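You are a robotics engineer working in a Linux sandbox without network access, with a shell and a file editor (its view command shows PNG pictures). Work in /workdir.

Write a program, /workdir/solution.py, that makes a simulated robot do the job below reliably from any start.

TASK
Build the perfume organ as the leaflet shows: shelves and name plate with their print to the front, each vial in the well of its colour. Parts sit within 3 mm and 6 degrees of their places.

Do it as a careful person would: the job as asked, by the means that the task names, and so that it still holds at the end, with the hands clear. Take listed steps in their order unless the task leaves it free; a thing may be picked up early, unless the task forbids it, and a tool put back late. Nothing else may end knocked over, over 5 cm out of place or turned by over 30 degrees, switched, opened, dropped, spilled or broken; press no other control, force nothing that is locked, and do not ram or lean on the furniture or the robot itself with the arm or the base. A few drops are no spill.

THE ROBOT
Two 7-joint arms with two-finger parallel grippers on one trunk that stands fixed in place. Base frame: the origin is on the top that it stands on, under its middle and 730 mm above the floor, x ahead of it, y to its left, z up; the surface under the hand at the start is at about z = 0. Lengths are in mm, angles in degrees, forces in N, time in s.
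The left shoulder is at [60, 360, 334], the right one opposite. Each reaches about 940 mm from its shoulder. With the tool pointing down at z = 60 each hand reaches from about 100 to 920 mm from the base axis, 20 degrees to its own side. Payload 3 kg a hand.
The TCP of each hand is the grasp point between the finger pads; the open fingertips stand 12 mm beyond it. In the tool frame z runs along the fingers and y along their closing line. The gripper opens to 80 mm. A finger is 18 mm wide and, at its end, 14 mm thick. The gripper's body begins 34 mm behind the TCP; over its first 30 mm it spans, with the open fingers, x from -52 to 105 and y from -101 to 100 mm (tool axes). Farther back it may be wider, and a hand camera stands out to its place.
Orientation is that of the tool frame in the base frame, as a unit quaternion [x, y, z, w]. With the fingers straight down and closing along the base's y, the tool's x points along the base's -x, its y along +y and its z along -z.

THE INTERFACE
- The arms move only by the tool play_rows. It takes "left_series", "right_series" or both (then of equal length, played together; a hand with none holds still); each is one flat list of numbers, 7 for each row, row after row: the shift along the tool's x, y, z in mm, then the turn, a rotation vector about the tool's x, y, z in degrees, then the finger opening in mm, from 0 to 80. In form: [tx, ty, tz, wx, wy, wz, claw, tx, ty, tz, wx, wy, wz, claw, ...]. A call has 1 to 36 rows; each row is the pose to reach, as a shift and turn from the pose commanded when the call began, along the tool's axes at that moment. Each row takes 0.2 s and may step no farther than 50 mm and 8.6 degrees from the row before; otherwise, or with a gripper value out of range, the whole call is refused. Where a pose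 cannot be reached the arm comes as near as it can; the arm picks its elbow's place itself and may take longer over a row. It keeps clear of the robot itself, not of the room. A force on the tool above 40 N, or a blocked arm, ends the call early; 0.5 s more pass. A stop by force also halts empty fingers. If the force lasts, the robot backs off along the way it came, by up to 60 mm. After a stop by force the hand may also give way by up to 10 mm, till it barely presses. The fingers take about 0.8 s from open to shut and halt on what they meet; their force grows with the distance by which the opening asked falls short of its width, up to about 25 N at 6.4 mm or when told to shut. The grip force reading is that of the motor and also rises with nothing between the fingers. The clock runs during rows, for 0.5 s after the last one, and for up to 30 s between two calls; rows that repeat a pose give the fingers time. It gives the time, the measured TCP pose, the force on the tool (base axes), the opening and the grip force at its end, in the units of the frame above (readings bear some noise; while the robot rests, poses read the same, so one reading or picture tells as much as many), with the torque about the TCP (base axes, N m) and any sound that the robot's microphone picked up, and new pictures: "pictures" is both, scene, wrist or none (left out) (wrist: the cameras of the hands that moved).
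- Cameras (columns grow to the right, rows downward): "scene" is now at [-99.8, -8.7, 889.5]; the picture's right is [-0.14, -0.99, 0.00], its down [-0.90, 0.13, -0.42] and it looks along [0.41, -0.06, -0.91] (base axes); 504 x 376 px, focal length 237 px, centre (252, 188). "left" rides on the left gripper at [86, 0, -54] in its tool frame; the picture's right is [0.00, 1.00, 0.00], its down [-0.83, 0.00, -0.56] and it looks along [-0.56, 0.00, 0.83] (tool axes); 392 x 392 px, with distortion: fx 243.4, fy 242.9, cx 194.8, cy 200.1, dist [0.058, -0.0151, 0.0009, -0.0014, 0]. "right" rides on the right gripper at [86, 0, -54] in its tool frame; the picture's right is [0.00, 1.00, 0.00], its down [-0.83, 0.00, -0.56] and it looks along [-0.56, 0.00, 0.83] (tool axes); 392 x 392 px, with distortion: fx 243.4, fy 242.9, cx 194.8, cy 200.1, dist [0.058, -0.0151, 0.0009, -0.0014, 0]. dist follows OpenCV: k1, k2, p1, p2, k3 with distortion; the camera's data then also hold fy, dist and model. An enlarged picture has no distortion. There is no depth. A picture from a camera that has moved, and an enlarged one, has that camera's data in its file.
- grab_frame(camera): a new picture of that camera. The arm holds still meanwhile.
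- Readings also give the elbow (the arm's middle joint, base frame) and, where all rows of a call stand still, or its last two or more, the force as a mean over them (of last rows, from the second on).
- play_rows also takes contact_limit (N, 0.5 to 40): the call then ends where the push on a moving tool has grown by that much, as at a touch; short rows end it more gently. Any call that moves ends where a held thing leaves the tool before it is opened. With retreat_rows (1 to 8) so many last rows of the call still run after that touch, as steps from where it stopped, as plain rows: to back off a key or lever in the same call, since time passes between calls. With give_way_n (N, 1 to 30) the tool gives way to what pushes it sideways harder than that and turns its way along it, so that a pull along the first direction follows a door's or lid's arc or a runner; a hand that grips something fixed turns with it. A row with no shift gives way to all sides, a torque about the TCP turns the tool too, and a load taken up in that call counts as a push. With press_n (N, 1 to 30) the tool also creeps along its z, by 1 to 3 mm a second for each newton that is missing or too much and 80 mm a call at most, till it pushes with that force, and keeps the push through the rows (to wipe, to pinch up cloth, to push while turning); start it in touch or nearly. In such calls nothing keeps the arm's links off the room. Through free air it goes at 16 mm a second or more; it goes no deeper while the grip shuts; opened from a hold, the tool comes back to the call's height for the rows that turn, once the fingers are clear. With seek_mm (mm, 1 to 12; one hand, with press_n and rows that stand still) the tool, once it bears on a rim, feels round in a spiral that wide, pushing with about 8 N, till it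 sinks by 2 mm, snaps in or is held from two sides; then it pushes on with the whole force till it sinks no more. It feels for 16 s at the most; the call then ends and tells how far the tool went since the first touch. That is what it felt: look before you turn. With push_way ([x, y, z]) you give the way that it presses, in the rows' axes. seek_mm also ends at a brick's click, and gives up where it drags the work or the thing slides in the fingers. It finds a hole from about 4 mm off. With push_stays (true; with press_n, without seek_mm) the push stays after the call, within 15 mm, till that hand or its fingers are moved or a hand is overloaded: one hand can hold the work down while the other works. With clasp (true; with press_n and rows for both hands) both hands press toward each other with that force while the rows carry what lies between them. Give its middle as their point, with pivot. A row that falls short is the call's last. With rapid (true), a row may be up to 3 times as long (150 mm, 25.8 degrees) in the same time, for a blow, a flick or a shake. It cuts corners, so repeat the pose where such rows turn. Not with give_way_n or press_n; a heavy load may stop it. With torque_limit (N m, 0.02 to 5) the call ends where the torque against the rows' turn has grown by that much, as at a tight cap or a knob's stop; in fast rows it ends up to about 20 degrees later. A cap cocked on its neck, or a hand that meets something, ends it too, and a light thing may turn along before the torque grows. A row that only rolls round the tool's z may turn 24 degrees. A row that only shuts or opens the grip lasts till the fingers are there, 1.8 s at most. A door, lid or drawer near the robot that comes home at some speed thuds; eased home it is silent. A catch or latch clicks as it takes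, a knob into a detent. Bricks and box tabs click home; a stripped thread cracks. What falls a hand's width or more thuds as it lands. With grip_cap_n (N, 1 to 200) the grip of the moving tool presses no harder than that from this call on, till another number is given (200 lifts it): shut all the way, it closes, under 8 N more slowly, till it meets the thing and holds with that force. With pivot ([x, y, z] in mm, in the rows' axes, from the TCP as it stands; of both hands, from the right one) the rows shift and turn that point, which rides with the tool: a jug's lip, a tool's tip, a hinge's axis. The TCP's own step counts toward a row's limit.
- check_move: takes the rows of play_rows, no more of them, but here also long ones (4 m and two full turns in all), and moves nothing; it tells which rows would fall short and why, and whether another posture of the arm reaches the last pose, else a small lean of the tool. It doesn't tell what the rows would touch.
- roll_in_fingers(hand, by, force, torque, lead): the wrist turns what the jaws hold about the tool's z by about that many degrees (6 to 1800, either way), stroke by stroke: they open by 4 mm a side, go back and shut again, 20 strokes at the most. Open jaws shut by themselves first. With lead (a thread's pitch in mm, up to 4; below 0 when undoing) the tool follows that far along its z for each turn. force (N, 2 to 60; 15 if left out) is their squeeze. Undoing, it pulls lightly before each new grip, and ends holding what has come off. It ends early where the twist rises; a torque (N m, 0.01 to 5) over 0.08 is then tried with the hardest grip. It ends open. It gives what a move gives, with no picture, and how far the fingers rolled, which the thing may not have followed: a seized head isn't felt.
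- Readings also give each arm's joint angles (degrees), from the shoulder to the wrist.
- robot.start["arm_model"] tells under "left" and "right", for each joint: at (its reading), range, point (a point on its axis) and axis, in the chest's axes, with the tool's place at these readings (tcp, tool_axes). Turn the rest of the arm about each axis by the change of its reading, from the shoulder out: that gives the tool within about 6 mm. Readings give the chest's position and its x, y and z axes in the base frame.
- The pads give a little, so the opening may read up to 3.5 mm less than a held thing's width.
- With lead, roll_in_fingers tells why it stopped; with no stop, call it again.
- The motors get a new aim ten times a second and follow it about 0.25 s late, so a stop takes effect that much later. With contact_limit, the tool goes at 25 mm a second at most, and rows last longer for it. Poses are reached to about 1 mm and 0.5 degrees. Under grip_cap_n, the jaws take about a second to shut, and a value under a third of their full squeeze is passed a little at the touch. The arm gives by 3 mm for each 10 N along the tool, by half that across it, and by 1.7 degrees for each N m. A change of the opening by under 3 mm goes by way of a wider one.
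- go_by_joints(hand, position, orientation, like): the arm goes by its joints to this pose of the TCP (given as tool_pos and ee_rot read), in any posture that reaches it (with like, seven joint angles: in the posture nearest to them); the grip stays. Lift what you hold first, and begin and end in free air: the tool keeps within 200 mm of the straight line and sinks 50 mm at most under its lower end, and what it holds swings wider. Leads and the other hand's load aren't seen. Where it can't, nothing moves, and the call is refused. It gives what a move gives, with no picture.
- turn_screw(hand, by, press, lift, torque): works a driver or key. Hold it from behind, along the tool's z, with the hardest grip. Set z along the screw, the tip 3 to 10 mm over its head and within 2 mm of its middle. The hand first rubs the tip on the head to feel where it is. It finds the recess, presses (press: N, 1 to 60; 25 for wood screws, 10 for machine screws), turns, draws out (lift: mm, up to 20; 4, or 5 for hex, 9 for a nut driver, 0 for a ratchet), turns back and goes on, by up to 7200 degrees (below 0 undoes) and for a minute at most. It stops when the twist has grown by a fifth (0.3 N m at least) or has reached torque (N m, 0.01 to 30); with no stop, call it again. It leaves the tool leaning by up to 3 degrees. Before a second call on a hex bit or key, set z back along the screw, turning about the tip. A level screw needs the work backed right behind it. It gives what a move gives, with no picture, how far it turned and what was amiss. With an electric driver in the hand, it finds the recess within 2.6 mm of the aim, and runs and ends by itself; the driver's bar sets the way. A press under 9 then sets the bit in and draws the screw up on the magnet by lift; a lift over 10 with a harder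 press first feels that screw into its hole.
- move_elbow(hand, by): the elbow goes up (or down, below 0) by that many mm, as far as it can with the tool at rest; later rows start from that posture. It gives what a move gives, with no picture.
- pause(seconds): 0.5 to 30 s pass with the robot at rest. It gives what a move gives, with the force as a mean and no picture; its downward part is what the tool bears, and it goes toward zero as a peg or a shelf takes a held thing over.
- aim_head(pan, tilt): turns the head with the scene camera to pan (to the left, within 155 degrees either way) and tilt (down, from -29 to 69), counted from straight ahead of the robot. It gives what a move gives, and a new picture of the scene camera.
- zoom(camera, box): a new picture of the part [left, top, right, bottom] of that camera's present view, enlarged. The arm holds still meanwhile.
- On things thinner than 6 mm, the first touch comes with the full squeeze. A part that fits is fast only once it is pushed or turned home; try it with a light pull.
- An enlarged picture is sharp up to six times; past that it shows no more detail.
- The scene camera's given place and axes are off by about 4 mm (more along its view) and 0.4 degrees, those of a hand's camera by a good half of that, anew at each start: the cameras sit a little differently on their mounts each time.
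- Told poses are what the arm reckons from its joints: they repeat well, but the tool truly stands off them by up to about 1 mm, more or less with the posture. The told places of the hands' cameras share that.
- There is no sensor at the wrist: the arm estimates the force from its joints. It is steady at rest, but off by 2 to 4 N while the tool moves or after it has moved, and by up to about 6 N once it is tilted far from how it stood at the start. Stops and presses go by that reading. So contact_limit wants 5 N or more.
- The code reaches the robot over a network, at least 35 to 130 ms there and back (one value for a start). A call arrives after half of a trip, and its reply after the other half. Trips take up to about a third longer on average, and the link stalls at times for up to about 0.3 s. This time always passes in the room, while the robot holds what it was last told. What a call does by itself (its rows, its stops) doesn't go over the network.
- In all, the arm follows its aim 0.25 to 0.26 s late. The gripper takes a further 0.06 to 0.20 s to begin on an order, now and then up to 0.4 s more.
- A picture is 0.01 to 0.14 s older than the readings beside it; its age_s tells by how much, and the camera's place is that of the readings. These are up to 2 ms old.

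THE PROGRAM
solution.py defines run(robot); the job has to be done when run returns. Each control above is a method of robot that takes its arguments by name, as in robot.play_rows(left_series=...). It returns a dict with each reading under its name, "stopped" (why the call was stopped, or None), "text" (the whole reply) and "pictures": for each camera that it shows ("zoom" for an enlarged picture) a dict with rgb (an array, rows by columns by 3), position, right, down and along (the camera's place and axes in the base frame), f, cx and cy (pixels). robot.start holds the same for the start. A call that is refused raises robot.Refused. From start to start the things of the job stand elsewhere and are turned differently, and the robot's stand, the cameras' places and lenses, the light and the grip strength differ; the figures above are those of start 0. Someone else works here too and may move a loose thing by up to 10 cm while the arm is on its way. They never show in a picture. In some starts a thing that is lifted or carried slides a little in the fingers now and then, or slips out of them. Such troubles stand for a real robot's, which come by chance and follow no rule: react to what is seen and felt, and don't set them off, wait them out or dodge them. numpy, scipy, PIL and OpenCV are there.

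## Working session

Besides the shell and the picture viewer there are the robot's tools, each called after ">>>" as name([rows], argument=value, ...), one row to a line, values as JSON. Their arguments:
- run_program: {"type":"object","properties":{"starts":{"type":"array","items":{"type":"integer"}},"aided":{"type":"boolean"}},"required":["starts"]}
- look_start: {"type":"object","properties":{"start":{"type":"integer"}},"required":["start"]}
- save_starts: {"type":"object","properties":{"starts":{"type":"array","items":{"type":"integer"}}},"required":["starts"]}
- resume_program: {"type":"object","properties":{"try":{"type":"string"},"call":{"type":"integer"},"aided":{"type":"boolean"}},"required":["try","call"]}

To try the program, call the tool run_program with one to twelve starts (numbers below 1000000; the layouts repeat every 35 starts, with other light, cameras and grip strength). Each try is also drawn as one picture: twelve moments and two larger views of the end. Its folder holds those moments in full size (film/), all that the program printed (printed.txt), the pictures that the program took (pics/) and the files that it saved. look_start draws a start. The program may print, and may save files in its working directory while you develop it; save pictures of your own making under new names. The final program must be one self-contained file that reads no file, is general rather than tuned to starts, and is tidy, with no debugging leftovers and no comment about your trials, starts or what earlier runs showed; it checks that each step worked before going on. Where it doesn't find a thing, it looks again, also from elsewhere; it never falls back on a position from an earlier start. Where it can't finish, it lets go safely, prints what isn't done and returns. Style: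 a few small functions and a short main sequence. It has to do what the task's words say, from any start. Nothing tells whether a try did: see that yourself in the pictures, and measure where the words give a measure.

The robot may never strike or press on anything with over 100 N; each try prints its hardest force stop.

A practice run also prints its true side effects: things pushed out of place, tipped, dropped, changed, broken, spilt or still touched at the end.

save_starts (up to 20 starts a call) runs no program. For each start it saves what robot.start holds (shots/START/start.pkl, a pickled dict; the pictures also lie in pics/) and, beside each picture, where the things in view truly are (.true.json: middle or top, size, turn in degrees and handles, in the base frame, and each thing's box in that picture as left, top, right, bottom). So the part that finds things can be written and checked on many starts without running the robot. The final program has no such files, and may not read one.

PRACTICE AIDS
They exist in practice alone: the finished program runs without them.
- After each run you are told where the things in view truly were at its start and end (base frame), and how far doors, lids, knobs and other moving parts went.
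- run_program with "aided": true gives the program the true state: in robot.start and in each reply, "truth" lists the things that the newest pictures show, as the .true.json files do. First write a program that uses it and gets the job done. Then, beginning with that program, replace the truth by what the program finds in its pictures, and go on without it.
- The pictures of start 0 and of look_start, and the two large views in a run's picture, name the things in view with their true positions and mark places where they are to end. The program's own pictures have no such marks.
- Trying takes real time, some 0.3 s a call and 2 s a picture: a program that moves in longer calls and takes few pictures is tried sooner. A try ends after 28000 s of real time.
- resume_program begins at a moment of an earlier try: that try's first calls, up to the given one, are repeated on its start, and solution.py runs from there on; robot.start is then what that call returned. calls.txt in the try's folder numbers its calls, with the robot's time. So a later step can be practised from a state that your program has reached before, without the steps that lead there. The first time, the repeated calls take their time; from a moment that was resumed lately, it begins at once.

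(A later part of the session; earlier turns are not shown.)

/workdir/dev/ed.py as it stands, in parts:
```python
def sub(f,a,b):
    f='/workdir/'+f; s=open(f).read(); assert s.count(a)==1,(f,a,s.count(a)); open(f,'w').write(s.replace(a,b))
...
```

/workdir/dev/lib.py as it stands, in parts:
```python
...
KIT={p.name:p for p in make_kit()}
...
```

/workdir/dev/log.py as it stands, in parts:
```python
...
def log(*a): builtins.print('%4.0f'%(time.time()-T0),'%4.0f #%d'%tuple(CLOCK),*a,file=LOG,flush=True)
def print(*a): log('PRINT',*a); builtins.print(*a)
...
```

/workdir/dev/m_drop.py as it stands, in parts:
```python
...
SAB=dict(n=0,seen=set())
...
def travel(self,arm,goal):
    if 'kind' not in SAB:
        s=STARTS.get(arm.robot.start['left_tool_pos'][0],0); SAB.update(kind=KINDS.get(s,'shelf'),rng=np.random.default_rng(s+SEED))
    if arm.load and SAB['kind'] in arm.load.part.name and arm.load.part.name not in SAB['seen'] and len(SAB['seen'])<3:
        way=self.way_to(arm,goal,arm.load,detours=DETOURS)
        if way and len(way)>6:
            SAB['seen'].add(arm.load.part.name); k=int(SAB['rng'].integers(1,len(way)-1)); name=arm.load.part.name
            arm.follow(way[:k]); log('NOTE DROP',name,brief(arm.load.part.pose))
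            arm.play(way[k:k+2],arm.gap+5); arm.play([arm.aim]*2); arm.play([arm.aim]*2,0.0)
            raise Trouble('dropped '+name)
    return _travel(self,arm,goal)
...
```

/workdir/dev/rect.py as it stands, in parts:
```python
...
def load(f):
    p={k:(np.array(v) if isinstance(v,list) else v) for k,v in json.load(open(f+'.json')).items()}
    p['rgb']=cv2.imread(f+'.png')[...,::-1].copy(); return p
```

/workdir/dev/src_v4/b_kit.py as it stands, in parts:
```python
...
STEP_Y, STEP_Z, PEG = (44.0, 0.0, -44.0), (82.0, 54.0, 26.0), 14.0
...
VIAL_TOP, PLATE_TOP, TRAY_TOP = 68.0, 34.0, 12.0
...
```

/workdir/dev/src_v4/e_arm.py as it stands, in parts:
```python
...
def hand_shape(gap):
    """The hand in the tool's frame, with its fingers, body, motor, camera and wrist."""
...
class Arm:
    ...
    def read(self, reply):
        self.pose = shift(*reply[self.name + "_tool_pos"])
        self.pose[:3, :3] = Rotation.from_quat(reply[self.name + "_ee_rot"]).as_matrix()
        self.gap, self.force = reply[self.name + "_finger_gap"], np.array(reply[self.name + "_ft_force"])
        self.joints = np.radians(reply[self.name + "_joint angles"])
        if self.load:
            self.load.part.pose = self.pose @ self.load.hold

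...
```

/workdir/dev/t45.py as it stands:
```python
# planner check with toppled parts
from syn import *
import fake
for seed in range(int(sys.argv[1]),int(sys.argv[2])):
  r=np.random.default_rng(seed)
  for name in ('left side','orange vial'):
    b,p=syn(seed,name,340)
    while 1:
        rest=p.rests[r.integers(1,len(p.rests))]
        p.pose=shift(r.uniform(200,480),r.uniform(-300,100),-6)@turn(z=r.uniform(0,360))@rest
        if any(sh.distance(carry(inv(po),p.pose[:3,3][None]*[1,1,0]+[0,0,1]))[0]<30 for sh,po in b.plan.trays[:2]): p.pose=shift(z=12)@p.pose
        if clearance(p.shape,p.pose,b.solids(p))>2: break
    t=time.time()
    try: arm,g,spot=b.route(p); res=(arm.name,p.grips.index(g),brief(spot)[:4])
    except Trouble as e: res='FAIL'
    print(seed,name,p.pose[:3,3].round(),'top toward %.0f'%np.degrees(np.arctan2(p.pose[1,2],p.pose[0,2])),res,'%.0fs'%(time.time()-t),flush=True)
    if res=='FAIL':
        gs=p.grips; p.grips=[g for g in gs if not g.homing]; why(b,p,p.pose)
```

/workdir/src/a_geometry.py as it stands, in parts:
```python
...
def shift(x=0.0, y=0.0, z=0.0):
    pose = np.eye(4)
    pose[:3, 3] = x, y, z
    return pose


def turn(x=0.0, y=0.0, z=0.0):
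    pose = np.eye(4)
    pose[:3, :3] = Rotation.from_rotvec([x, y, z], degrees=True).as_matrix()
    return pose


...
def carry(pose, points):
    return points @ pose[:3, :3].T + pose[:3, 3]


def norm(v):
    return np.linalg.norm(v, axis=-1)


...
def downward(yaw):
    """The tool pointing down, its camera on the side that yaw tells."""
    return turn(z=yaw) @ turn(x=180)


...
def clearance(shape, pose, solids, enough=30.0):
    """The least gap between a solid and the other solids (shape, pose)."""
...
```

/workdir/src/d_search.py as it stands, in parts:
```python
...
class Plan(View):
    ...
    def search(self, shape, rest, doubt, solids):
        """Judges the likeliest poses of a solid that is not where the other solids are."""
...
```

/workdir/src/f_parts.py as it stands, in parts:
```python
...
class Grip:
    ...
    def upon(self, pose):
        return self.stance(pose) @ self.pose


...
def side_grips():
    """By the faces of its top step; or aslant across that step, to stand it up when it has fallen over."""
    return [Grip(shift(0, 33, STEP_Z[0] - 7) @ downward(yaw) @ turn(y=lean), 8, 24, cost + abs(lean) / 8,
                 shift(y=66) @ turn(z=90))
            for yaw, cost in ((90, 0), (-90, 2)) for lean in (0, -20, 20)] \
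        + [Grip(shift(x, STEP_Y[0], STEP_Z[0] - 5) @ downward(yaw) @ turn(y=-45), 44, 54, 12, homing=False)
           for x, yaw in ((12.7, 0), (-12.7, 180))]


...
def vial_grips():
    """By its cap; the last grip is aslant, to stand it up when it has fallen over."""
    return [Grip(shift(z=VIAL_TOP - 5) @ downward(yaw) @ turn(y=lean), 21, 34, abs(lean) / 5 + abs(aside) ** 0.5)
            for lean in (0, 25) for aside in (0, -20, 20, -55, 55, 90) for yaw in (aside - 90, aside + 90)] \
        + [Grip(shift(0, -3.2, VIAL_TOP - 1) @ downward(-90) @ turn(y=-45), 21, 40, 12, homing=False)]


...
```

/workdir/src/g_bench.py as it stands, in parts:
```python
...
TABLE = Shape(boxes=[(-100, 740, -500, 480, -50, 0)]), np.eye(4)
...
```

```bash
cd /workdir; for r in 022_start10 024_start6 036_start10 036_start11 036_start18 036_start6; do echo == $r; grep -n -B6 -m2 "left the tool\|has slipped" runs/$r/log.txt | grep -v "fit\|check" | cut -c1-170 | tail -8; done
```

```text
== 022_start10
286- 607  392 #322     l 5  [292.6, -269.9, 86.7] gap 34.1 F [0.1, -0.8, 0.2]  err [-0.5 -0.5  0.3]
287- 609  394 #323     l 7 {'contact_limit': 7} [292.8, -270.0, 72.5] gap 34.1 F [-0.5, -1.0, -1.4]  err [-0.3 -0.5  0.1]
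288- 611  395 #324     l 2  [293.8, -270.1, 72.6] gap 20.1 F [-0.3, -1.2, -1.0]  err [ 0.9 -0.4  0.2]
289- 615  397 #325     l 6  [293.7, -269.6, 102.7] gap 14.6 F [-0.7, -1.0, -0.7]  err [0.3 0.3 0.2]
290- 615  397 #325 put left
291: 616  398 #327     l 10  [319.2, -246.3, 117.0] gap 0.0 F [0.2, 0.1, -0.1] stopped in row 3 (left hand): the held thing left the tool; the commanded pose is now the m
292: 616  398 #327 PRINT stopped in row 3 (left hand): the held thing left the tool; the commanded pose is now the measured one
== 024_start6
121: 420  276 #153 PRINT the cream shelf has slipped
--
169- 546  370 #210     r 3  [392.9, 319.6, 76.2] gap 41.9 F [1.4, 1.3, 0.9]  err [ 0.4 -0.2  0.1]
171- 550  372 #212     r 5  [392.4, 319.7, 45.0] gap 41.9 F [2.1, 0.1, 0.8]  err [ 0.1 -0.1 -0.1]
172- 551  374 #213     r 7 {'contact_limit': 7} [392.3, 320.2, 31.4] gap 41.9 F [2.0, 1.7, 1.5]  err [0.1 0.4 0.3]
173- 553  375 #214     r 2  [392.2, 320.2, 31.4] gap 27.0 F [1.7, 1.7, 0.7]  err [-0.1  0.2  0.2]
174- 555  377 #215     r 7  [391.9, 320.0, 61.2] gap 0.0 F [0.9, 0.6, 1.1]  err [-0.3 -0.1 -0.1]
175: 555  377 #215 PRINT the rose shelf has slipped
== 036_start10
135- 786  291 #187     r 5  [247.0, -23.5, 33.2] gap 41.9 F [-2.0, 1.0, -0.1]  err [ 0.3 -0.7 -0.2]  
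136- 788  293 #188     r 7 {'contact_limit': 7} [247.0, -22.2, 19.4] gap 41.9 F [-1.9, -0.5, 0.5]  err [0.4 0.6 0. ]  
137- 790  295 #189     r 2  [246.8, -22.1, 19.4] gap 27.0 F [-0.6, -0.8, 0.8]  err [-0.   0.4  0. ]  
138- 793  297 #190     r 7  [246.7, -22.8, 49.4] gap 27.0 F [-1.4, -0.1, -2.5]  err [-0.1 -0.5  0. ]  
139- 793  297 #190 put right
140: 796  299 #192     r 8  [399.8, 34.3, 160.2] gap 0.0 F [-1.0, -1.0, -1.7] stopped in row 8 (right hand): the held thing left the tool; the commanded pose is now the m
141: 796  299 #192 PRINT stopped in row 8 (right hand): the held thing left the tool; the commanded pose is now the measured one
== 036_start11
208- 899  354 #259     r 5  [340.5, 229.2, 45.0] gap 41.8 F [-0.1, -0.1, 0.1]  err [-0.1 -0.1 -0.5]  
209- 901  356 #260     r 7 {'contact_limit': 7} [340.8, 229.1, 31.6] gap 41.8 F [0.1, 1.6, 0.7]  err [ 0.4 -0.3  0.1]  
210- 903  358 #261     r 2  [340.9, 229.1, 31.7] gap 27.0 F [1.1, 0.8, 1.4]  err [ 0.3 -0.1  0.1]  
211- 906  360 #262     r 7  [340.8, 229.4, 61.9] gap 27.0 F [1.3, 1.7, -2.5]  err [0.  0.2 0.3]  
212- 906  360 #262 put right
213: 909  362 #264     r 18  [348.7, 189.2, 136.9] gap 0.0 F [0.2, 0.5, 0.4] stopped in row 7 (right hand): the held thing left the tool; the commanded pose is now the me
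214: 909  362 #264 PRINT stopped in row 7 (right hand): the held thing left the tool; the commanded pose is now the measured one
== 036_start18
192-1487  570 #289     l 5  [150.1, 141.0, 28.0] gap 53.8 F [-2.0, -1.3, -1.3]  err [-0.2  0.  -0.3]  
193-1489  572 #290     l 7 {'contact_limit': 7} [150.1, 149.8, 17.5] gap 53.8 F [-1.7, -0.7, -1.1]  err [-0.2 -0.2 -0.1]  
194-1491  573 #291     l 2  [150.1, 149.9, 17.4] gap 41.6 F [-2.2, -0.2, -1.8]  err [-0.1  0.  -0.2]  
195-1495  575 #292     l 7  [150.1, 150.1, 47.5] gap 41.6 F [-1.8, 0.1, -4.5]  err [-0.   0.2  0. ]  
196-1495  575 #292 set_down left
197:1504  579 #294     l 20  [175.2, -91.7, 146.9] gap 0.0 F [-0.6, -0.8, -0.9] stopped in row 17 (left hand): the held thing left the tool; the commanded pose is now the
198:1504  579 #294 PRINT stopped in row 17 (left hand): the held thing left the tool; the commanded pose is now the measured one
== 036_start6
189- 930  343 #240     r 3  [334.2, 271.0, 76.2] gap 41.9 F [0.8, 1.3, -0.3]  err [ 0.6 -0.7  0.3]  
191- 935  346 #243     r 5  [333.3, 271.2, 45.3] gap 41.9 F [1.6, 1.7, 1.1]  err [-0.2 -0.3  0.4]  
192- 938  348 #244     r 7 {'contact_limit': 7} [333.7, 272.1, 30.6] gap 41.9 F [0.8, 0.1, 2.1]  err [ 0.3  0.6 -0.3]  
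193- 942  349 #245     r 2  [333.5, 271.4, 30.7] gap 27.0 F [0.1, 0.2, 0.5]  err [-0.  -0.4 -0. ]  
194- 945  351 #246     r 7  [333.6, 271.1, 60.8] gap 0.0 F [0.2, 1.2, -0.5]  err [ 0.1 -0.5  0.1]  
195: 945  351 #246 PRINT the teal shelf has slipped
196: 946  352 #247     r 2  [333.6, 271.1, 60.6] gap 0.0 F [0.3, 1.5, -0.2] stopped in row 1 (right hand): the held thing left the tool; the commanded pose is now the mea
```

View /workdir/runs/036_start18/plan1.jpg

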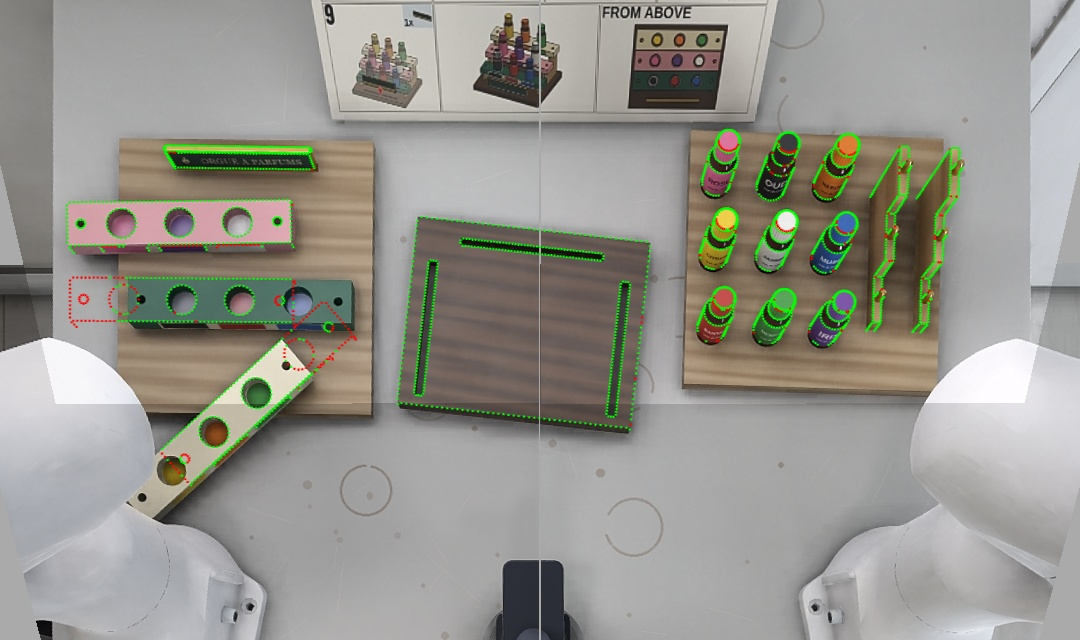

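```bash
cd /workdir/dev; cat ed.py lib.py build.py; python3 - <<'E'
import pickle,numpy as np
s=pickle.load(open('/workdir/shots/0/start.pkl','rb'))
print(s['arm_model']['right'])
E
```

```text
def sub(f,a,b):
    f='/workdir/'+f; s=open(f).read(); assert s.count(a)==1,(f,a,s.count(a)); open(f,'w').write(s.replace(a,b))
def between_marks(f,a,b,new):
    f='/workdir/'+f; s=open(f).read(); i=s.index(a); j=s.index(b,i) if b else len(s); open(f,'w').write(s[:i]+new+s[j:])
A,B,C,D,E,F,G=('src/'+n+'.py' for n in('a_geometry','b_kit','c_fit','d_search','e_arm','f_parts','g_bench'))
import glob,pickle,sys,time
for f in sorted(glob.glob('/workdir/src/*.py')): exec(compile(open(f).read(),f,'exec'))
sys.path.insert(0,'/workdir/dev')
from rect import tile
np.set_printoptions(suppress=True,precision=2,linewidth=170)
def draw(view,items,solids=(),k=2,gain=1.0):
    im=cv2.resize(np.clip(view.rgb*gain,0,255).astype(np.uint8),None,fx=k,fy=k,interpolation=cv2.INTER_CUBIC)
    for shape,pose in items:
        s=Scan(shape,pose,view,[x for x in list(items)+list(solids) if x[1] is not pose],0)
        if not len(s.at): continue
        o,c=s.nearest_edges()
        for p,oo,cc in zip(s.at,o,c):
            cv2.circle(im,tuple(np.rint((p*k-.5)*4).astype(int)),4,(0,255,0) if abs(oo)<1.3 and cc>.3 else (255,0,0),-1,cv2.LINE_AA,2)
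    return im
NAMES={'cream':'cream','pink':'rose','green':'teal'}
def true_pose(t):
    n=t['name']; h=t['size'][2]
    return shift(*t['centre'])@turn(z=t['yaw'])@shift(z=-h/2)
def true_shape(t):
    n=t['name']
    if 'base' in n: return base_shape()
    if 'side' in n: return side_shape()
    if 'shelf' in n: return shelf_shape(NAMES[n.split()[0]])
    if 'vial' in n: return vial_shape(n.split()[0])
    if 'plate' in n: return plate_shape()
def asview(d):
    v=View.__new__(View); v.__dict__.update(d); v.rgb=v.rgb.astype(np.float32); return v
def moved(v,C):
    w=asview(dict(v.__dict__)); w.pose=v.pose@C; return w
KIT={p.name:p for p in make_kit()}
def replay(run,k):
    d=pickle.load(open(f'/workdir/runs/{run}/fit{k:03d}.pkl','rb'))
    d['views']=[asview(v) for v in d['views']]; d['shape']=joined([KIT[n] for n in d['built']]) if 'built' in d else KIT[d['name']].shape
    d['solids']=[(KIT[n].shape,p) for n,p in d['others']]+([(hand_shape(d['hand'][0]),d['hand'][1])] if d['hand'] else [])
    return d
def brief(p): return np.r_[p[:3,3],heading(p),between(level(p),p)[3:5]].round(2)
import sys,glob
s=''.join(open(f).read() for f in sorted(glob.glob('/workdir/src/*.py')))
for f in sys.argv[1:]: s+='\n\n'+open('/workdir/dev/'+f).read()
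open('/workdir/solution.py','w').write(s)
compile(s,'solution.py','exec'); print(len(s.split('\n')),'lines')
{'at': [1.1, -22.8, 2.64, 152.95, 1.29, 49.8, 2.63], 'range': [[-164.0, 164.0], [-99.0, 99.0], [-164.0, 164.0], [6.0, 174.0], [-164.0, 164.0], [-33.0, 179.0], [-209.0, 119.0]], 'point': [[60.0, -360.0, 0.0], [60.0, -360.0, 0.0], [-62.4, -362.3, 291.3], [13.5, -357.1, 323.3], [359.6, -339.0, 138.6], [359.6, -339.0, 138.6], [447.6, -335.0, 31.7]], 'axis': [[0.0, 0.0, 1.0], [-0.0191, 0.9998, 0.0], [-0.3874, -0.0074, 0.9219], [-0.0615, 0.9979, -0.0178], [0.7634, 0.0356, -0.645], [-0.047, 0.9989, -0.0006], [0.0007, -0.0005, -1.0]], 'slides': [False, False, False, False, False, False, False], 'tcp': [447.7, -335.0, -68.3], 'tool_axes': [[-1.0, -0.0012, -0.0007], [-0.0012, 1.0, -0.0005], [0.0007, -0.0005, -1.0]]}
```

```bash
cd /workdir/dev; cat > e39.py <<'E'
from ed import *
sub(F,'''        + [Grip(shift(x, STEP_Y[0], STEP_Z[0] - 5) @ downward(yaw) @ turn(y=-45), 44, 54, 12, homing=False)
           for x, yaw in ((12.7, 0), (-12.7, 180))]''','''        + [Grip(turn(z=yaw) @ shift(reach, 0, STEP_Z[0] - 5) @ downward(0) @ turn(y=lean) , 44, 54, 12, homing=False)
           for yaw in (0, 180) for lean, reach in ()]''') if 0 else None
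E
cat > t46.py <<'E'
# which leans reach toppled parts, and where they can be stood up
from syn import *
import fake
for n in ('left side','orange vial'):
    p=KIT[n]
    for g in p.grips:
        if not g.homing:
            for r in p.rests[1:]:
                pose=r.copy(); pose[2,3]-=carry(pose,p.shape.corners)[:,2].min()
                t=g.upon(pose); print(n,(t[:3,3]).round(1),t[:3,2].round(2),t[:3,0].round(2),clearance(hand_shape(g.opening),t,[TABLE]))
E
python3 t46.py
```

```text
left side [77.  44.  -8.7] [-0.71 -0.    0.71] [-0.71 -0.   -0.71] -24.96345596729057
left side [-77.   44.   16.7] [ 0.71 -0.   -0.71] [ 0.71 -0.    0.71] 1.85075759508252
left side [77.  44.  16.7] [-0.71 -0.   -0.71] [-0.71  0.    0.71] 1.8507575950825146
left side [-77.   44.   -8.7] [ 0.71 -0.    0.71] [ 0.71  0.   -0.71] -21.868629150101526
orange vial [ 0.  67.  16.9] [-0.   -0.71 -0.71] [ 0.   -0.71  0.71] 2.0507575950825085
```

```bash
cd /workdir/dev; cat > e39.py <<'E'
from ed import *
sub(F,'''        + [Grip(shift(x, STEP_Y[0], STEP_Z[0] - 5) @ downward(yaw) @ turn(y=-45), 44, 54, 12, homing=False)
           for x, yaw in ((12.7, 0), (-12.7, 180))]''','''        + [Grip(shift(0, STEP_Y[0], STEP_Z[0] - 8) @ turn(z=yaw) @ tip @ shift(z=-13), 44, 54, 12, homing=False)
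           for yaw in (0, 180) for tip in ASLANT]''') if 0 else None
sub(F,'''        + [Grip(shift(x, STEP_Y[0], STEP_Z[0] - 5) @ downward(yaw) @ turn(y=-45), 44, 54, 12, homing=False)
           for x, yaw in ((12.7, 0), (-12.7, 180))]''','''        + [Grip(shift(x, STEP_Y[0], STEP_Z[0] - 5) @ downward(yaw) @ turn(y=-45), 44, 54, 12, homing=False)
           for x, yaw in ((12.7, 0), (-12.7, 180))] \\
        + [Grip(shift(x, STEP_Y[0], STEP_Z[0] - 9) @ downward(yaw) @ turn(y=lean), 44, 54, 12, homing=False)
           for x, yaw in ((12.7, 180), (-12.7, 0)) for lean in (65, 80)]''')
sub(F,'''21, 40, 12, homing=False)]''','''21, 40, 12, homing=False)] \\
        + [Grip(shift(0, -3.2, VIAL_TOP - 6) @ downward(90) @ turn(y=lean), 21, 40, 12, homing=False) for lean in (65, 80)]''')
E
python3 e39.py; python3 t46.py; (timeout 550 python3 t45.py 0 5 | cut -c1-250 > a.txt &  timeout 550 python3 t45.py 5 10 | cut -c1-250 > b.txt; wait); cat a.txt b.txt
```

```text
left side [77.  44.  -8.7] [-0.71 -0.    0.71] [-0.71 -0.   -0.71] -24.96345596729057
left side [-77.   44.   16.7] [ 0.71 -0.   -0.71] [ 0.71 -0.    0.71] 1.85075759508252
left side [77.  44.  16.7] [-0.71 -0.   -0.71] [-0.71  0.    0.71] 1.8507575950825146
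left side [-77.   44.   -8.7] [ 0.71 -0.    0.71] [ 0.71  0.   -0.71] -21.868629150101526
left side [73.  44.  -8.7] [-0.42  0.    0.91] [ 0.91 -0.    0.42] -24.61668291332134
left side [-73.   44.   16.7] [ 0.42  0.   -0.91] [-0.91 -0.   -0.42] 2.0207421998939186
left side [73.  44.  -8.7] [-0.17  0.    0.98] [ 0.98 -0.    0.17] -24.884607332434733
left side [-73.   44.   16.7] [ 0.17  0.   -0.98] [-0.98 -0.   -0.17] 3.319473364851145
left side [73.  44.  16.7] [-0.42 -0.   -0.91] [ 0.91  0.   -0.42] 2.020742199893922
left side [-73.   44.   -8.7] [ 0.42 -0.    0.91] [-0.91  0.    0.42] -24.385508364079918
left side [73.  44.  16.7] [-0.17 -0.   -0.98] [ 0.98  0.   -0.17] 3.3194733648511505
left side [-73.   44.   -8.7] [ 0.17 -0.    0.98] [-0.98  0.    0.17] -24.31061440767367
orange vial [ 0.  67.  16.9] [-0.   -0.71 -0.71] [ 0.   -0.71  0.71] 2.0507575950825085
orange vial [ 0.  62.  16.9] [ 0.   -0.42 -0.91] [-0.    0.91 -0.42] 2.2207421998939125
orange vial [ 0.  62.  16.9] [ 0.   -0.17 -0.98] [-0.    0.98 -0.17] 3.519473364851139
0 left side [352.  74.   4.] top toward 114 FAIL 0s
 0 g-9; 1 g-25; 2 g-9; 3 g-8; 4 g-25; 5 g-25;
0 orange vial [201.  43.  14.] top toward 102 ('right', 26, array([342., 100.,   0., 180.])) 13s
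1 left side [457. -24.   4.] top toward 0 FAIL 0s
 0 g-86; 1 g-100; 2 g-98; 3 g-80; 4 g-100; 5 g-100;
1 orange vial [ 222. -105.   14.] top toward 167 FAIL 26s
 0 g-47; 1 g-20; 2 g4 l e27 c-6 r e-144 c-166;
2 left side [ 229. -219.   16.] top toward 138 ('left', 8, array([462.,   0.,   0., 180.])) 7s
2 orange vial [ 441. -125.   14.] top toward 51 FAIL 1s
 0 g-42; 1 g-30; 2 g-13;
3 left side [ 430. -129.    4.] top toward -87 FAIL 0s
 0 g-51; 1 g-26; 2 g-67; 3 g-71; 4 g-21; 5 g-17;
3 orange vial [ 396. -183.   26.] top toward 44 FAIL 1s
 0 g-6; 1 g-17; 2 g-22;
4 left side [ 334. -128.    4.] top toward -76 FAIL 0s
 0 g-25; 1 g-22; 2 g-25; 3 g-25; 4 g-21; 5 g-16;
4 orange vial [ 476. -152.   26.] top toward 79 FAIL 1s
 0 g-37; 1 g-27; 2 g-21;
5 left side [205. -17.   4.] top toward -180 FAIL 0s
 0 g-48; 1 g-25; 2 g-45; 3 g-33; 4 g-25; 5 g-25;
5 orange vial [ 424. -206.   26.] top toward -155 FAIL 1s
 0 g-21; 1 g-11; 2 g-11;
6 left side [ 212. -212.   16.] top toward -160 FAIL 0s
 0 g-25; 1 g-93; 2 g-25; 3 g-25; 4 g-89; 5 g-73;
6 orange vial [373.  94.  14.] top toward 71 ('left', 25, array([294., 100.,   0.,  90.])) 6s
7 left side [ 467. -122.    4.] top toward -7 FAIL 0s
 0 g-99; 1 g-92; 2 g-100; 3 g-98; 4 g-100; 5 g-94;
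7 orange vial [ 446. -135.   14.] top toward 62 FAIL 1s
 0 g-37; 1 g-23; 2 g-22;
8 left side [ 476. -173.   16.] top toward 104 FAIL 0s
 0 g-29; 1 g-82; 2 g-26; 3 g-28; 4 g-87; 5 g-89;
8 orange vial [ 268. -197.   26.] top toward 157 FAIL 1s
 0 g-6; 1 g-10; 2 g-22;
9 left side [ 218. -298.   16.] top toward 119 ('left', 8, array([ 366., -150.,    0.,   90.])) 5s
9 orange vial [476.  53.  14.] top toward 59 FAIL 1s
 0 g-66; 1 g-51; 2 g-42;
```

```bash
cd /workdir; python3 dev/build.py log.py m_drop.py
```

```text
1421 lines
```

>>> run_program(starts=[0,2])

```text
start 0: the program ran to its end; ended at 579 s after 353 calls; force stops 0; side effects: none; picture: runs/037_start0/film.png
truly, at the start (base frame, mm): organ base middle [382.0, -19.0, 8.0], turned -92.0 degrees; stepped side middle [353.0, -359.0, 52.0], turned -95.0 degrees; stepped side middle [349.0, -404.0, 52.0], turned -95.0 degrees; green organ shelf middle [184.0, 194.0, 8.0], turned -91.0 degrees; black essence vial middle [433.0, -262.0, 43.0], turned -95.0 degrees; red essence vial middle [294.0, -195.0, 43.0], turned -95.0 degrees; blue essence vial middle [357.0, -311.0, 43.0], turned -95.0 degrees; pink organ shelf middle [377.0, 257.0, 20.0], turned -82.0 degrees; pink essence vial middle [438.0, -207.0, 43.0], turned -95.0 degrees; purple essence vial middle [285.0, -305.0, 43.0], turned -95.0 degrees; white essence vial middle [361.0, -256.0, 43.0], turned -95.0 degrees; cream organ shelf middle [275.0, 278.0, 20.0], turned -90.0 degrees; yellow essence vial middle [366.0, -201.0, 43.0], turned -95.0 degrees; orange essence vial middle [428.0, -317.0, 43.0], turned -95.0 degrees; green essence vial middle [290.0, -250.0, 43.0], turned -95.0 degrees; name plate middle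 [485.0, 280.0, 21.0], turned -90.0 degrees
truly, at the end (base frame, mm): organ base middle [382.0, -19.0, 8.0], turned -92.0 degrees; green organ shelf middle [354.0, -17.0, 40.0], turned -92.0 degrees; black essence vial middle [433.0, -262.0, 43.0], turned -95.0 degrees; red essence vial middle [294.0, -195.0, 43.0], turned -95.0 degrees; blue essence vial middle [357.0, -311.0, 43.0], turned -95.0 degrees; pink organ shelf middle [398.0, -18.0, 68.0], turned -92.0 degrees; pink essence vial middle [438.0, -207.0, 43.0], turned -95.0 degrees; purple essence vial middle [285.0, -305.0, 43.0], turned -95.0 degrees; white essence vial middle [361.0, -256.0, 43.0], turned -95.0 degrees; cream organ shelf middle [443.0, -20.0, 96.0], turned -92.0 degrees; yellow essence vial middle [509.0, -21.0, 17.0], turned -107.0 degrees; orange essence vial middle [428.0, -317.0, 43.0], turned -95.0 degrees; green essence vial middle [290.0, -250.0, 43.0], turned -95.0 degrees; name plate middle [485.0, 280.0, 21.0], turned -90.0 degrees
dropped yellow vial
the yellow vial is not where it was
the yellow vial is not where it was
the yellow vial is not where it was
the yellow vial is not where it was
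the yellow vial is not where it was
not done: ['yellow vial', 'orange vial', 'green vial', 'pink vial', 'purple vial', 'white vial', 'black vial', 'red vial', 'blue vial', 'name plate']

start 2: the program ran to its end; ended at 635 s after 290 calls; force stops 0; side effects: none; picture: runs/037_start2/film.png
truly, at the start (base frame, mm): organ base middle [390.0, -15.0, 8.0], turned -90.0 degrees; stepped side middle [370.0, -364.0, 52.0], turned -84.0 degrees; stepped side middle [374.0, -410.0, 52.0], turned -84.0 degrees; green organ shelf middle [348.0, 265.0, 20.0], turned -90.0 degrees; black essence vial middle [430.0, -254.0, 43.0], turned -84.0 degrees; red essence vial middle [281.0, -214.0, 43.0], turned -84.0 degrees; blue essence vial middle [365.0, -316.0, 43.0], turned -84.0 degrees; pink organ shelf middle [418.0, 265.0, 20.0], turned -90.0 degrees; pink essence vial middle [425.0, -199.0, 43.0], turned -84.0 degrees; purple essence vial middle [293.0, -324.0, 43.0], turned -84.0 degrees; white essence vial middle [359.0, -262.0, 43.0], turned -84.0 degrees; cream organ shelf middle [180.0, 84.0, 8.0], turned 75.0 degrees; yellow essence vial middle [353.0, -207.0, 43.0], turned -84.0 degrees; orange essence vial middle [436.0, -309.0, 43.0], turned -84.0 degrees; green essence vial middle [287.0, -269.0, 43.0], turned -84.0 degrees; name plate middle [488.0, 265.0, 21.0], turned -90.0 degrees
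truly, at the end (base frame, mm): organ base middle [390.0, -15.0, 8.0], turned -90.0 degrees; stepped side middle [403.0, 31.0, 64.0], turned -88.0 degrees; stepped side middle [406.0, 80.0, 54.0], turned -90.0 degrees; green organ shelf middle [348.0, 265.0, 20.0], turned -90.0 degrees; black essence vial middle [430.0, -254.0, 43.0], turned -84.0 degrees; red essence vial middle [281.0, -214.0, 43.0], turned -84.0 degrees; blue essence vial middle [365.0, -316.0, 43.0], turned -84.0 degrees; pink organ shelf middle [418.0, 265.0, 20.0], turned -90.0 degrees; pink essence vial middle [425.0, -199.0, 43.0], turned -84.0 degrees; purple essence vial middle [293.0, -324.0, 43.0], turned -84.0 degrees; white essence vial middle [359.0, -262.0, 43.0], turned -84.0 degrees; cream organ shelf middle [180.0, 84.0, 8.0], turned 75.0 degrees; yellow essence vial middle [353.0, -207.0, 43.0], turned -84.0 degrees; orange essence vial middle [436.0, -309.0, 43.0], turned -84.0 degrees; green essence vial middle [287.0, -269.0, 43.0], turned -84.0 degrees; name plate middle [488.0, 265.0, 21.0], turned -90.0 degrees
dropped left side
the right side is not where it was
the right side is not where it was
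the right side is not where it was
the right side is not where it was
the right side is not where it was
no hand can bring the right side to its place
not done: ['right side', 'cream shelf', 'rose shelf', 'teal shelf', 'yellow vial', 'orange vial', 'green vial', 'pink vial', 'purple vial', 'white vial', 'black vial', 'red vial', 'blue vial', 'name plate']
```

View /workdir/runs/037_start0/plan2.jpg

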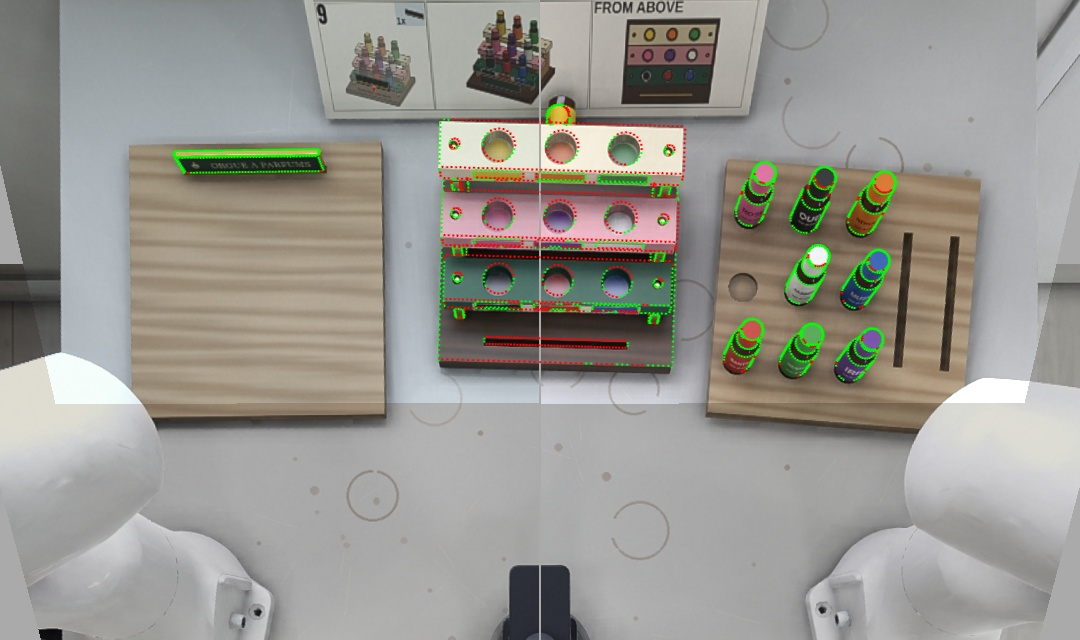

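View /workdir/runs/037_start2/plan2.jpg

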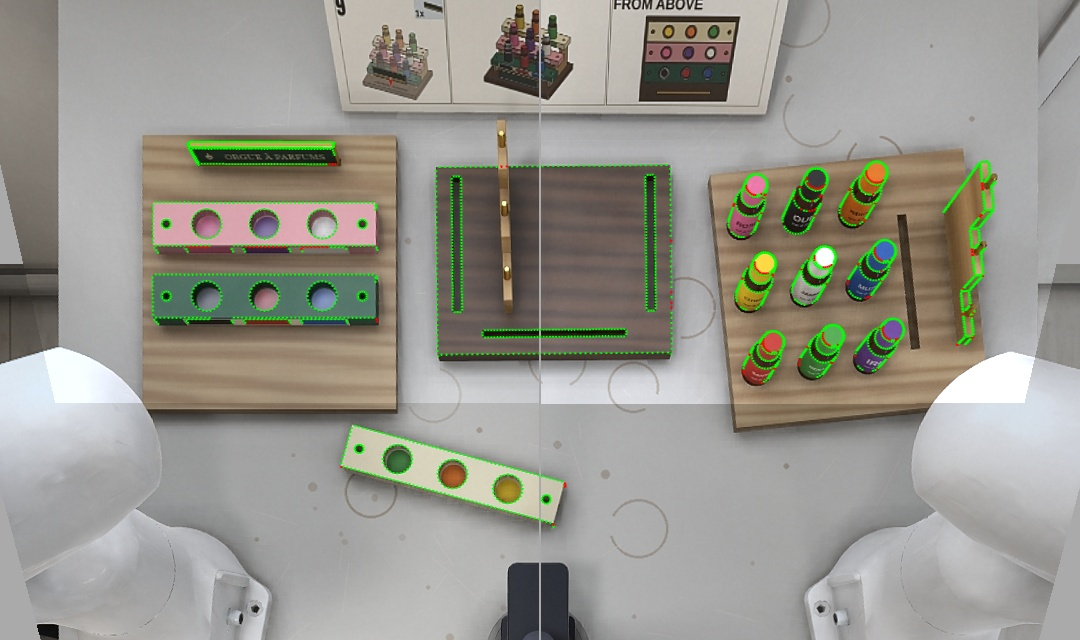

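```bash
cd /workdir; for r in 037_start0 037_start2; do echo == $r; grep -A60 "NOTE DROP" runs/$r/log.txt | grep -v " [lr] [0-9]" | cut -c1-170 | head -30; done
```

```text
== 037_start0
 523  334 #267 NOTE DROP yellow vial [437.4 -22.  151.6 -92.5   0.2]
 526  337 #270 PRINT dropped yellow vial
 527  338 #271 survey 2
 563  344 #277   NOTE yellow vial [490.2 -17.1   8.1 -90.    0.4] False
 563  344 #277 install yellow vial
 563  344 #277 route yellow vial
 582  344 #279   -> left [  0.   0.  63.  -0.   0. -90.] 
 594  385 #287   fit 81 yellow vial 0.35 d [-1.67  0.43  0.14 -0.93 -3.11  0.  ] at [490.6 -15.4   8.2 -90.    3.5]
 594  385 #287 PRINT the yellow vial is not where it was
 594  385 #287 survey 3
 631  392 #293   NOTE yellow vial [490.2 -17.1   8.1 -90.    0.4] False
 631  392 #293 install yellow vial
 631  392 #293 route yellow vial
 652  392 #295   -> right [  0.   0.  63.  -0.   0. -90.] 
 663  432 #303   fit 82 yellow vial 0.38 d [-0.25  2.28 -0.4  -0.18 -4.1  -0.  ] at [492.5 -16.8   7.7 -90.    4.4]
 663  432 #303 PRINT the yellow vial is not where it was
 663  432 #303 survey 4
 703  440 #309   NOTE yellow vial [490.2 -17.2   8.1 -90.    0.4] False
 703  440 #309 install yellow vial
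 703  440 #309 route yellow vial
 727  440 #311   -> left [  0.     0.    63.   -19.61 -19.61 -88.44] 
 740  481 #319   fit 83 yellow vial 0.39 d [-2.68 -1.52  4.28 -0.59 -3.78 -0.  ] at [488.7 -14.5  12.4 -90.    4.1]
 740  481 #319 PRINT the yellow vial is not where it was
 740  481 #319 survey 5
 775  488 #325   NOTE yellow vial [490.2 -17.1   8.1 -90.    0.5] False
 775  488 #325 install yellow vial
 775  488 #325 route yellow vial
 790  488 #327   -> right [  0.     0.    63.   -19.61 -19.61 -88.44] 
 801  525 #335   fit 84 yellow vial 0.31 d [-3.24 -0.77  4.53  0.68 -3.19 -0.  ] at [489.4 -13.8  12.6 -90.    3.7]
 801  525 #335 PRINT the yellow vial is not where it was
== 037_start2
 116   77 #42 NOTE DROP left side [416.2  16.7 108.2 -88.9   0.3]
 121   81 #45 PRINT dropped left side
 123   83 #46 survey 2
 175   91 #53   NOTE left side [ 375.  -408.3    4.   -84.3    0.3] False
 175   91 #53 install left side
 175   91 #53 route left side
 198   91 #55   -> right [  0.    33.    75.   -15.69  15.69  89.  ] 
 213  135 #64   fit 3 left side 0.92 d [ 1.37 -0.99  0.6  -0.06  0.12  0.05] at [ 374.1 -409.8    4.6  -84.2    0.4]
 214  135 #66 pick right left side
 219  138 #70   fit 4 left side 0.91 d [ 0.34 -0.08 -0.02  0.01 -0.29 -0.07] at [ 374.1 -410.2    4.6  -84.3    0.4]
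 226  146 #74 put right
 241  152 #78   fit 5 organ 0.95 d [ 1.18 -0.06 -0.73  0.11  0.11 -0.18] at [390.5 -14.8   0.6 -89.7   0.2]
 246  153 #80   fit 6 left side 0.93 d [-0.15  0.19 -0.29 -0.02 -0.04  0.  ] at [408.5  53.1  78.4 -89.6   0.3]
 246  153 #80   fit 7 left side 0.94 d [-0.1   0.19 -0.71  0.27 -0.05  0.03] at [408.5  53.1  78.  -89.6   0.6]
 247  153 #80   fit 8 left side 0.95 d [-0.11  0.27 -0.82  0.36 -0.05  0.03] at [408.5  53.1  77.9 -89.6   0.7]
 253  158 #83   fit 9 organ 0.75 d [-0.08 -0.4  -0.25 -0.11 -0.    0.06] at [390.1 -14.7   0.3 -89.6   0.1]
 257  159 #85   fit 10 left side 1.00 d [-0.11  0.03 -0.03  0.01  0.03 -0.06] at [405.9  74.5  30.8 -89.7   0.2]
 257  159 #85   fit 11 left side 1.00 d [-0.09  0.03 -0.14  0.08  0.02 -0.05] at [405.9  74.5  30.6 -89.6   0.1]
 257  159 #85   fit 12 left side 0.99 d [-0.09  0.3  -0.77  0.93  0.01 -0.04] at [406.2  74.5  30.  -89.6   0.8]
 285  179 #100   fit 13 left side 0.91 d [-0.36  1.1   0.44  0.    0.29 -0.02] at [406.6  80.8   6.8 -89.6   0.3]
 286  179 #100   fit 14 left side 0.91 d [-0.36  1.1  -9.55 -0.    0.29 -0.02] at [406.6  80.8   6.8 -89.6   0.3]
 286  179 #100   sits [-0.36  1.1   0.44  0.    0.29 -0.02]
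 286  179 #100 install right side
 286  179 #100 route right side
 288  179 #102   -> right [  0.    33.    75.   -15.69  15.69  89.  ] 
 295  188 #110   fit 15 right side 0.38 d [ -2.19  -1.83 -17.32  -1.1    7.55  -0.54] at [ 372.8 -406.7  -13.4  -85.1    7.6]
 295  188 #110 PRINT the right side is not where it was
 295  188 #110 survey 3
 436  269 #139   NOTE hand plans 2
 436  269 #139   NOTE right side [446.8 238.6   4.1 179.8   1.7] False
```

```bash
cd /workdir; python3 - <<'E'
import glob,re,numpy as np
from collections import Counter
tot=Counter()
for f in sorted(glob.glob('runs/03[3-6]*/log.txt')):
    L=open(f).read().split('\n'); out=[]; name=None
    for i,l in enumerate(L):
        m=re.search(r'#\d+ pick \w+ (.*)',l)
        if m:
            name=m.group(1); tot[name.split()[-1]]+=1; fits=[]
            for l2 in L[i+1:i+40]:
                if re.search(r'#\d+ (pick|install|survey)',l2): break
                if 'slipped' in l2 or 'PRINT stopped' in l2 and 'left the tool' in l2: out.append(name+' SLIP'); break
                m2=re.search(r'fit \d+ '+name+r' ([\d.]+) d \[([^\]]*)\]',l2)
                if m2: fits.append((float(m2.group(1)),np.array(m2.group(2).split(),float)))
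            fits=fits[1:7]
            for k in (0,3):
                t=fits[k:k+3]
                if len(t)==3:
                    s,d=t[int(np.argmax([t[0][0],t[1][0]-.03,t[2][0]-.2]))]
                    if np.linalg.norm(d[:3])>1.8 or np.abs(d[3:]).max()>2.5: out.append('%s%s %.2f %s'%(name,'' if k==0 else '(2nd)',s,d.round(1).tolist()))
    print(f[5:-8],out)
print(tot)
E
```

```text
033_start11 []
033_start12 []
033_start15 []
033_start16 []
033_start5 []
033_start7 ['rose shelf 0.89 [0.0, -0.3, -4.2, 0.5, -0.6, 0.2]', 'rose shelf 0.98 [0.2, 0.3, -4.0, 1.1, 0.1, -0.1]', 'rose shelf 0.98 [-0.6, 0.2, -2.5, 0.4, 0.3, -0.1]']
034_start10 []
034_start11 []
034_start14 []
034_start15 []
034_start5 []
034_start7 []
035_start7 ['cream shelf 0.93 [0.1, 0.2, -2.0, 0.2, -0.9, 0.3]', 'blue vial 0.99 [-0.1, 0.3, -3.0, 0.1, 0.0, 0.0]']
036_start0 []
036_start10 ['cream shelf SLIP', 'purple vial 0.54 [-0.2, 1.4, -3.7, 1.7, -0.1, -0.0]', 'purple vial(2nd) 1.00 [-0.1, -0.8, -8.9, -1.3, 0.0, 0.0]']
036_start11 ['cream shelf 1.00 [-0.7, 0.5, -5.5, 0.0, 3.6, 0.5]', 'rose shelf 0.88 [-0.0, -0.4, -2.0, 0.0, 0.2, 0.1]', 'teal shelf SLIP']
036_start14 ['teal shelf 0.99 [-0.4, 0.1, -6.2, 0.3, 3.8, 0.1]']
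036_start15 ['cream shelf 0.46 [1.5, -0.6, -6.6, -0.3, 3.4, 0.4]']
036_start17 ['rose shelf 0.94 [-0.1, 0.1, -4.8, -0.6, -0.4, -0.1]']
036_start18 ['cream shelf SLIP']
036_start19 []
036_start4 ['cream shelf 0.97 [0.3, 2.2, -0.3, 5.7, 0.2, 0.2]', 'black vial 0.91 [0.2, 0.3, 3.5, -0.4, 0.2, 0.0]']
036_start5 []
036_start6 ['teal shelf SLIP', 'black vial 0.61 [0.9, 0.1, -2.0, -0.3, -0.3, -0.0]', 'black vial(2nd) 0.96 [0.1, 0.1, -7.0, 0.6, -0.1, -0.0]', 'name plate 0.97 [3.7, 0.3, 8.8, -0.1, 1.4, 0.1]']
036_start8 []
Counter({'vial': 157, 'shelf': 79, 'side': 40, 'plate': 17})
```

```bash
cd /workdir; sed -i "s/^KINDS=.*/KINDS={}; SEED=0/; s/k=int(SAB\['rng'\].integers(1,len(way)-1))/k=int(SAB['rng'].integers(3,min(22,len(way))))/" dev/m_drop.py
cat >> dev/m_drop.py <<'E'
_attempt=attempt
def attempt(robot,work):
    SAB['n']+=1
    if SAB['n']>7: raise Enough
    return _attempt(robot,work)
E
python3 dev/build.py log.py m_drop.py
```

```text
1426 lines
```

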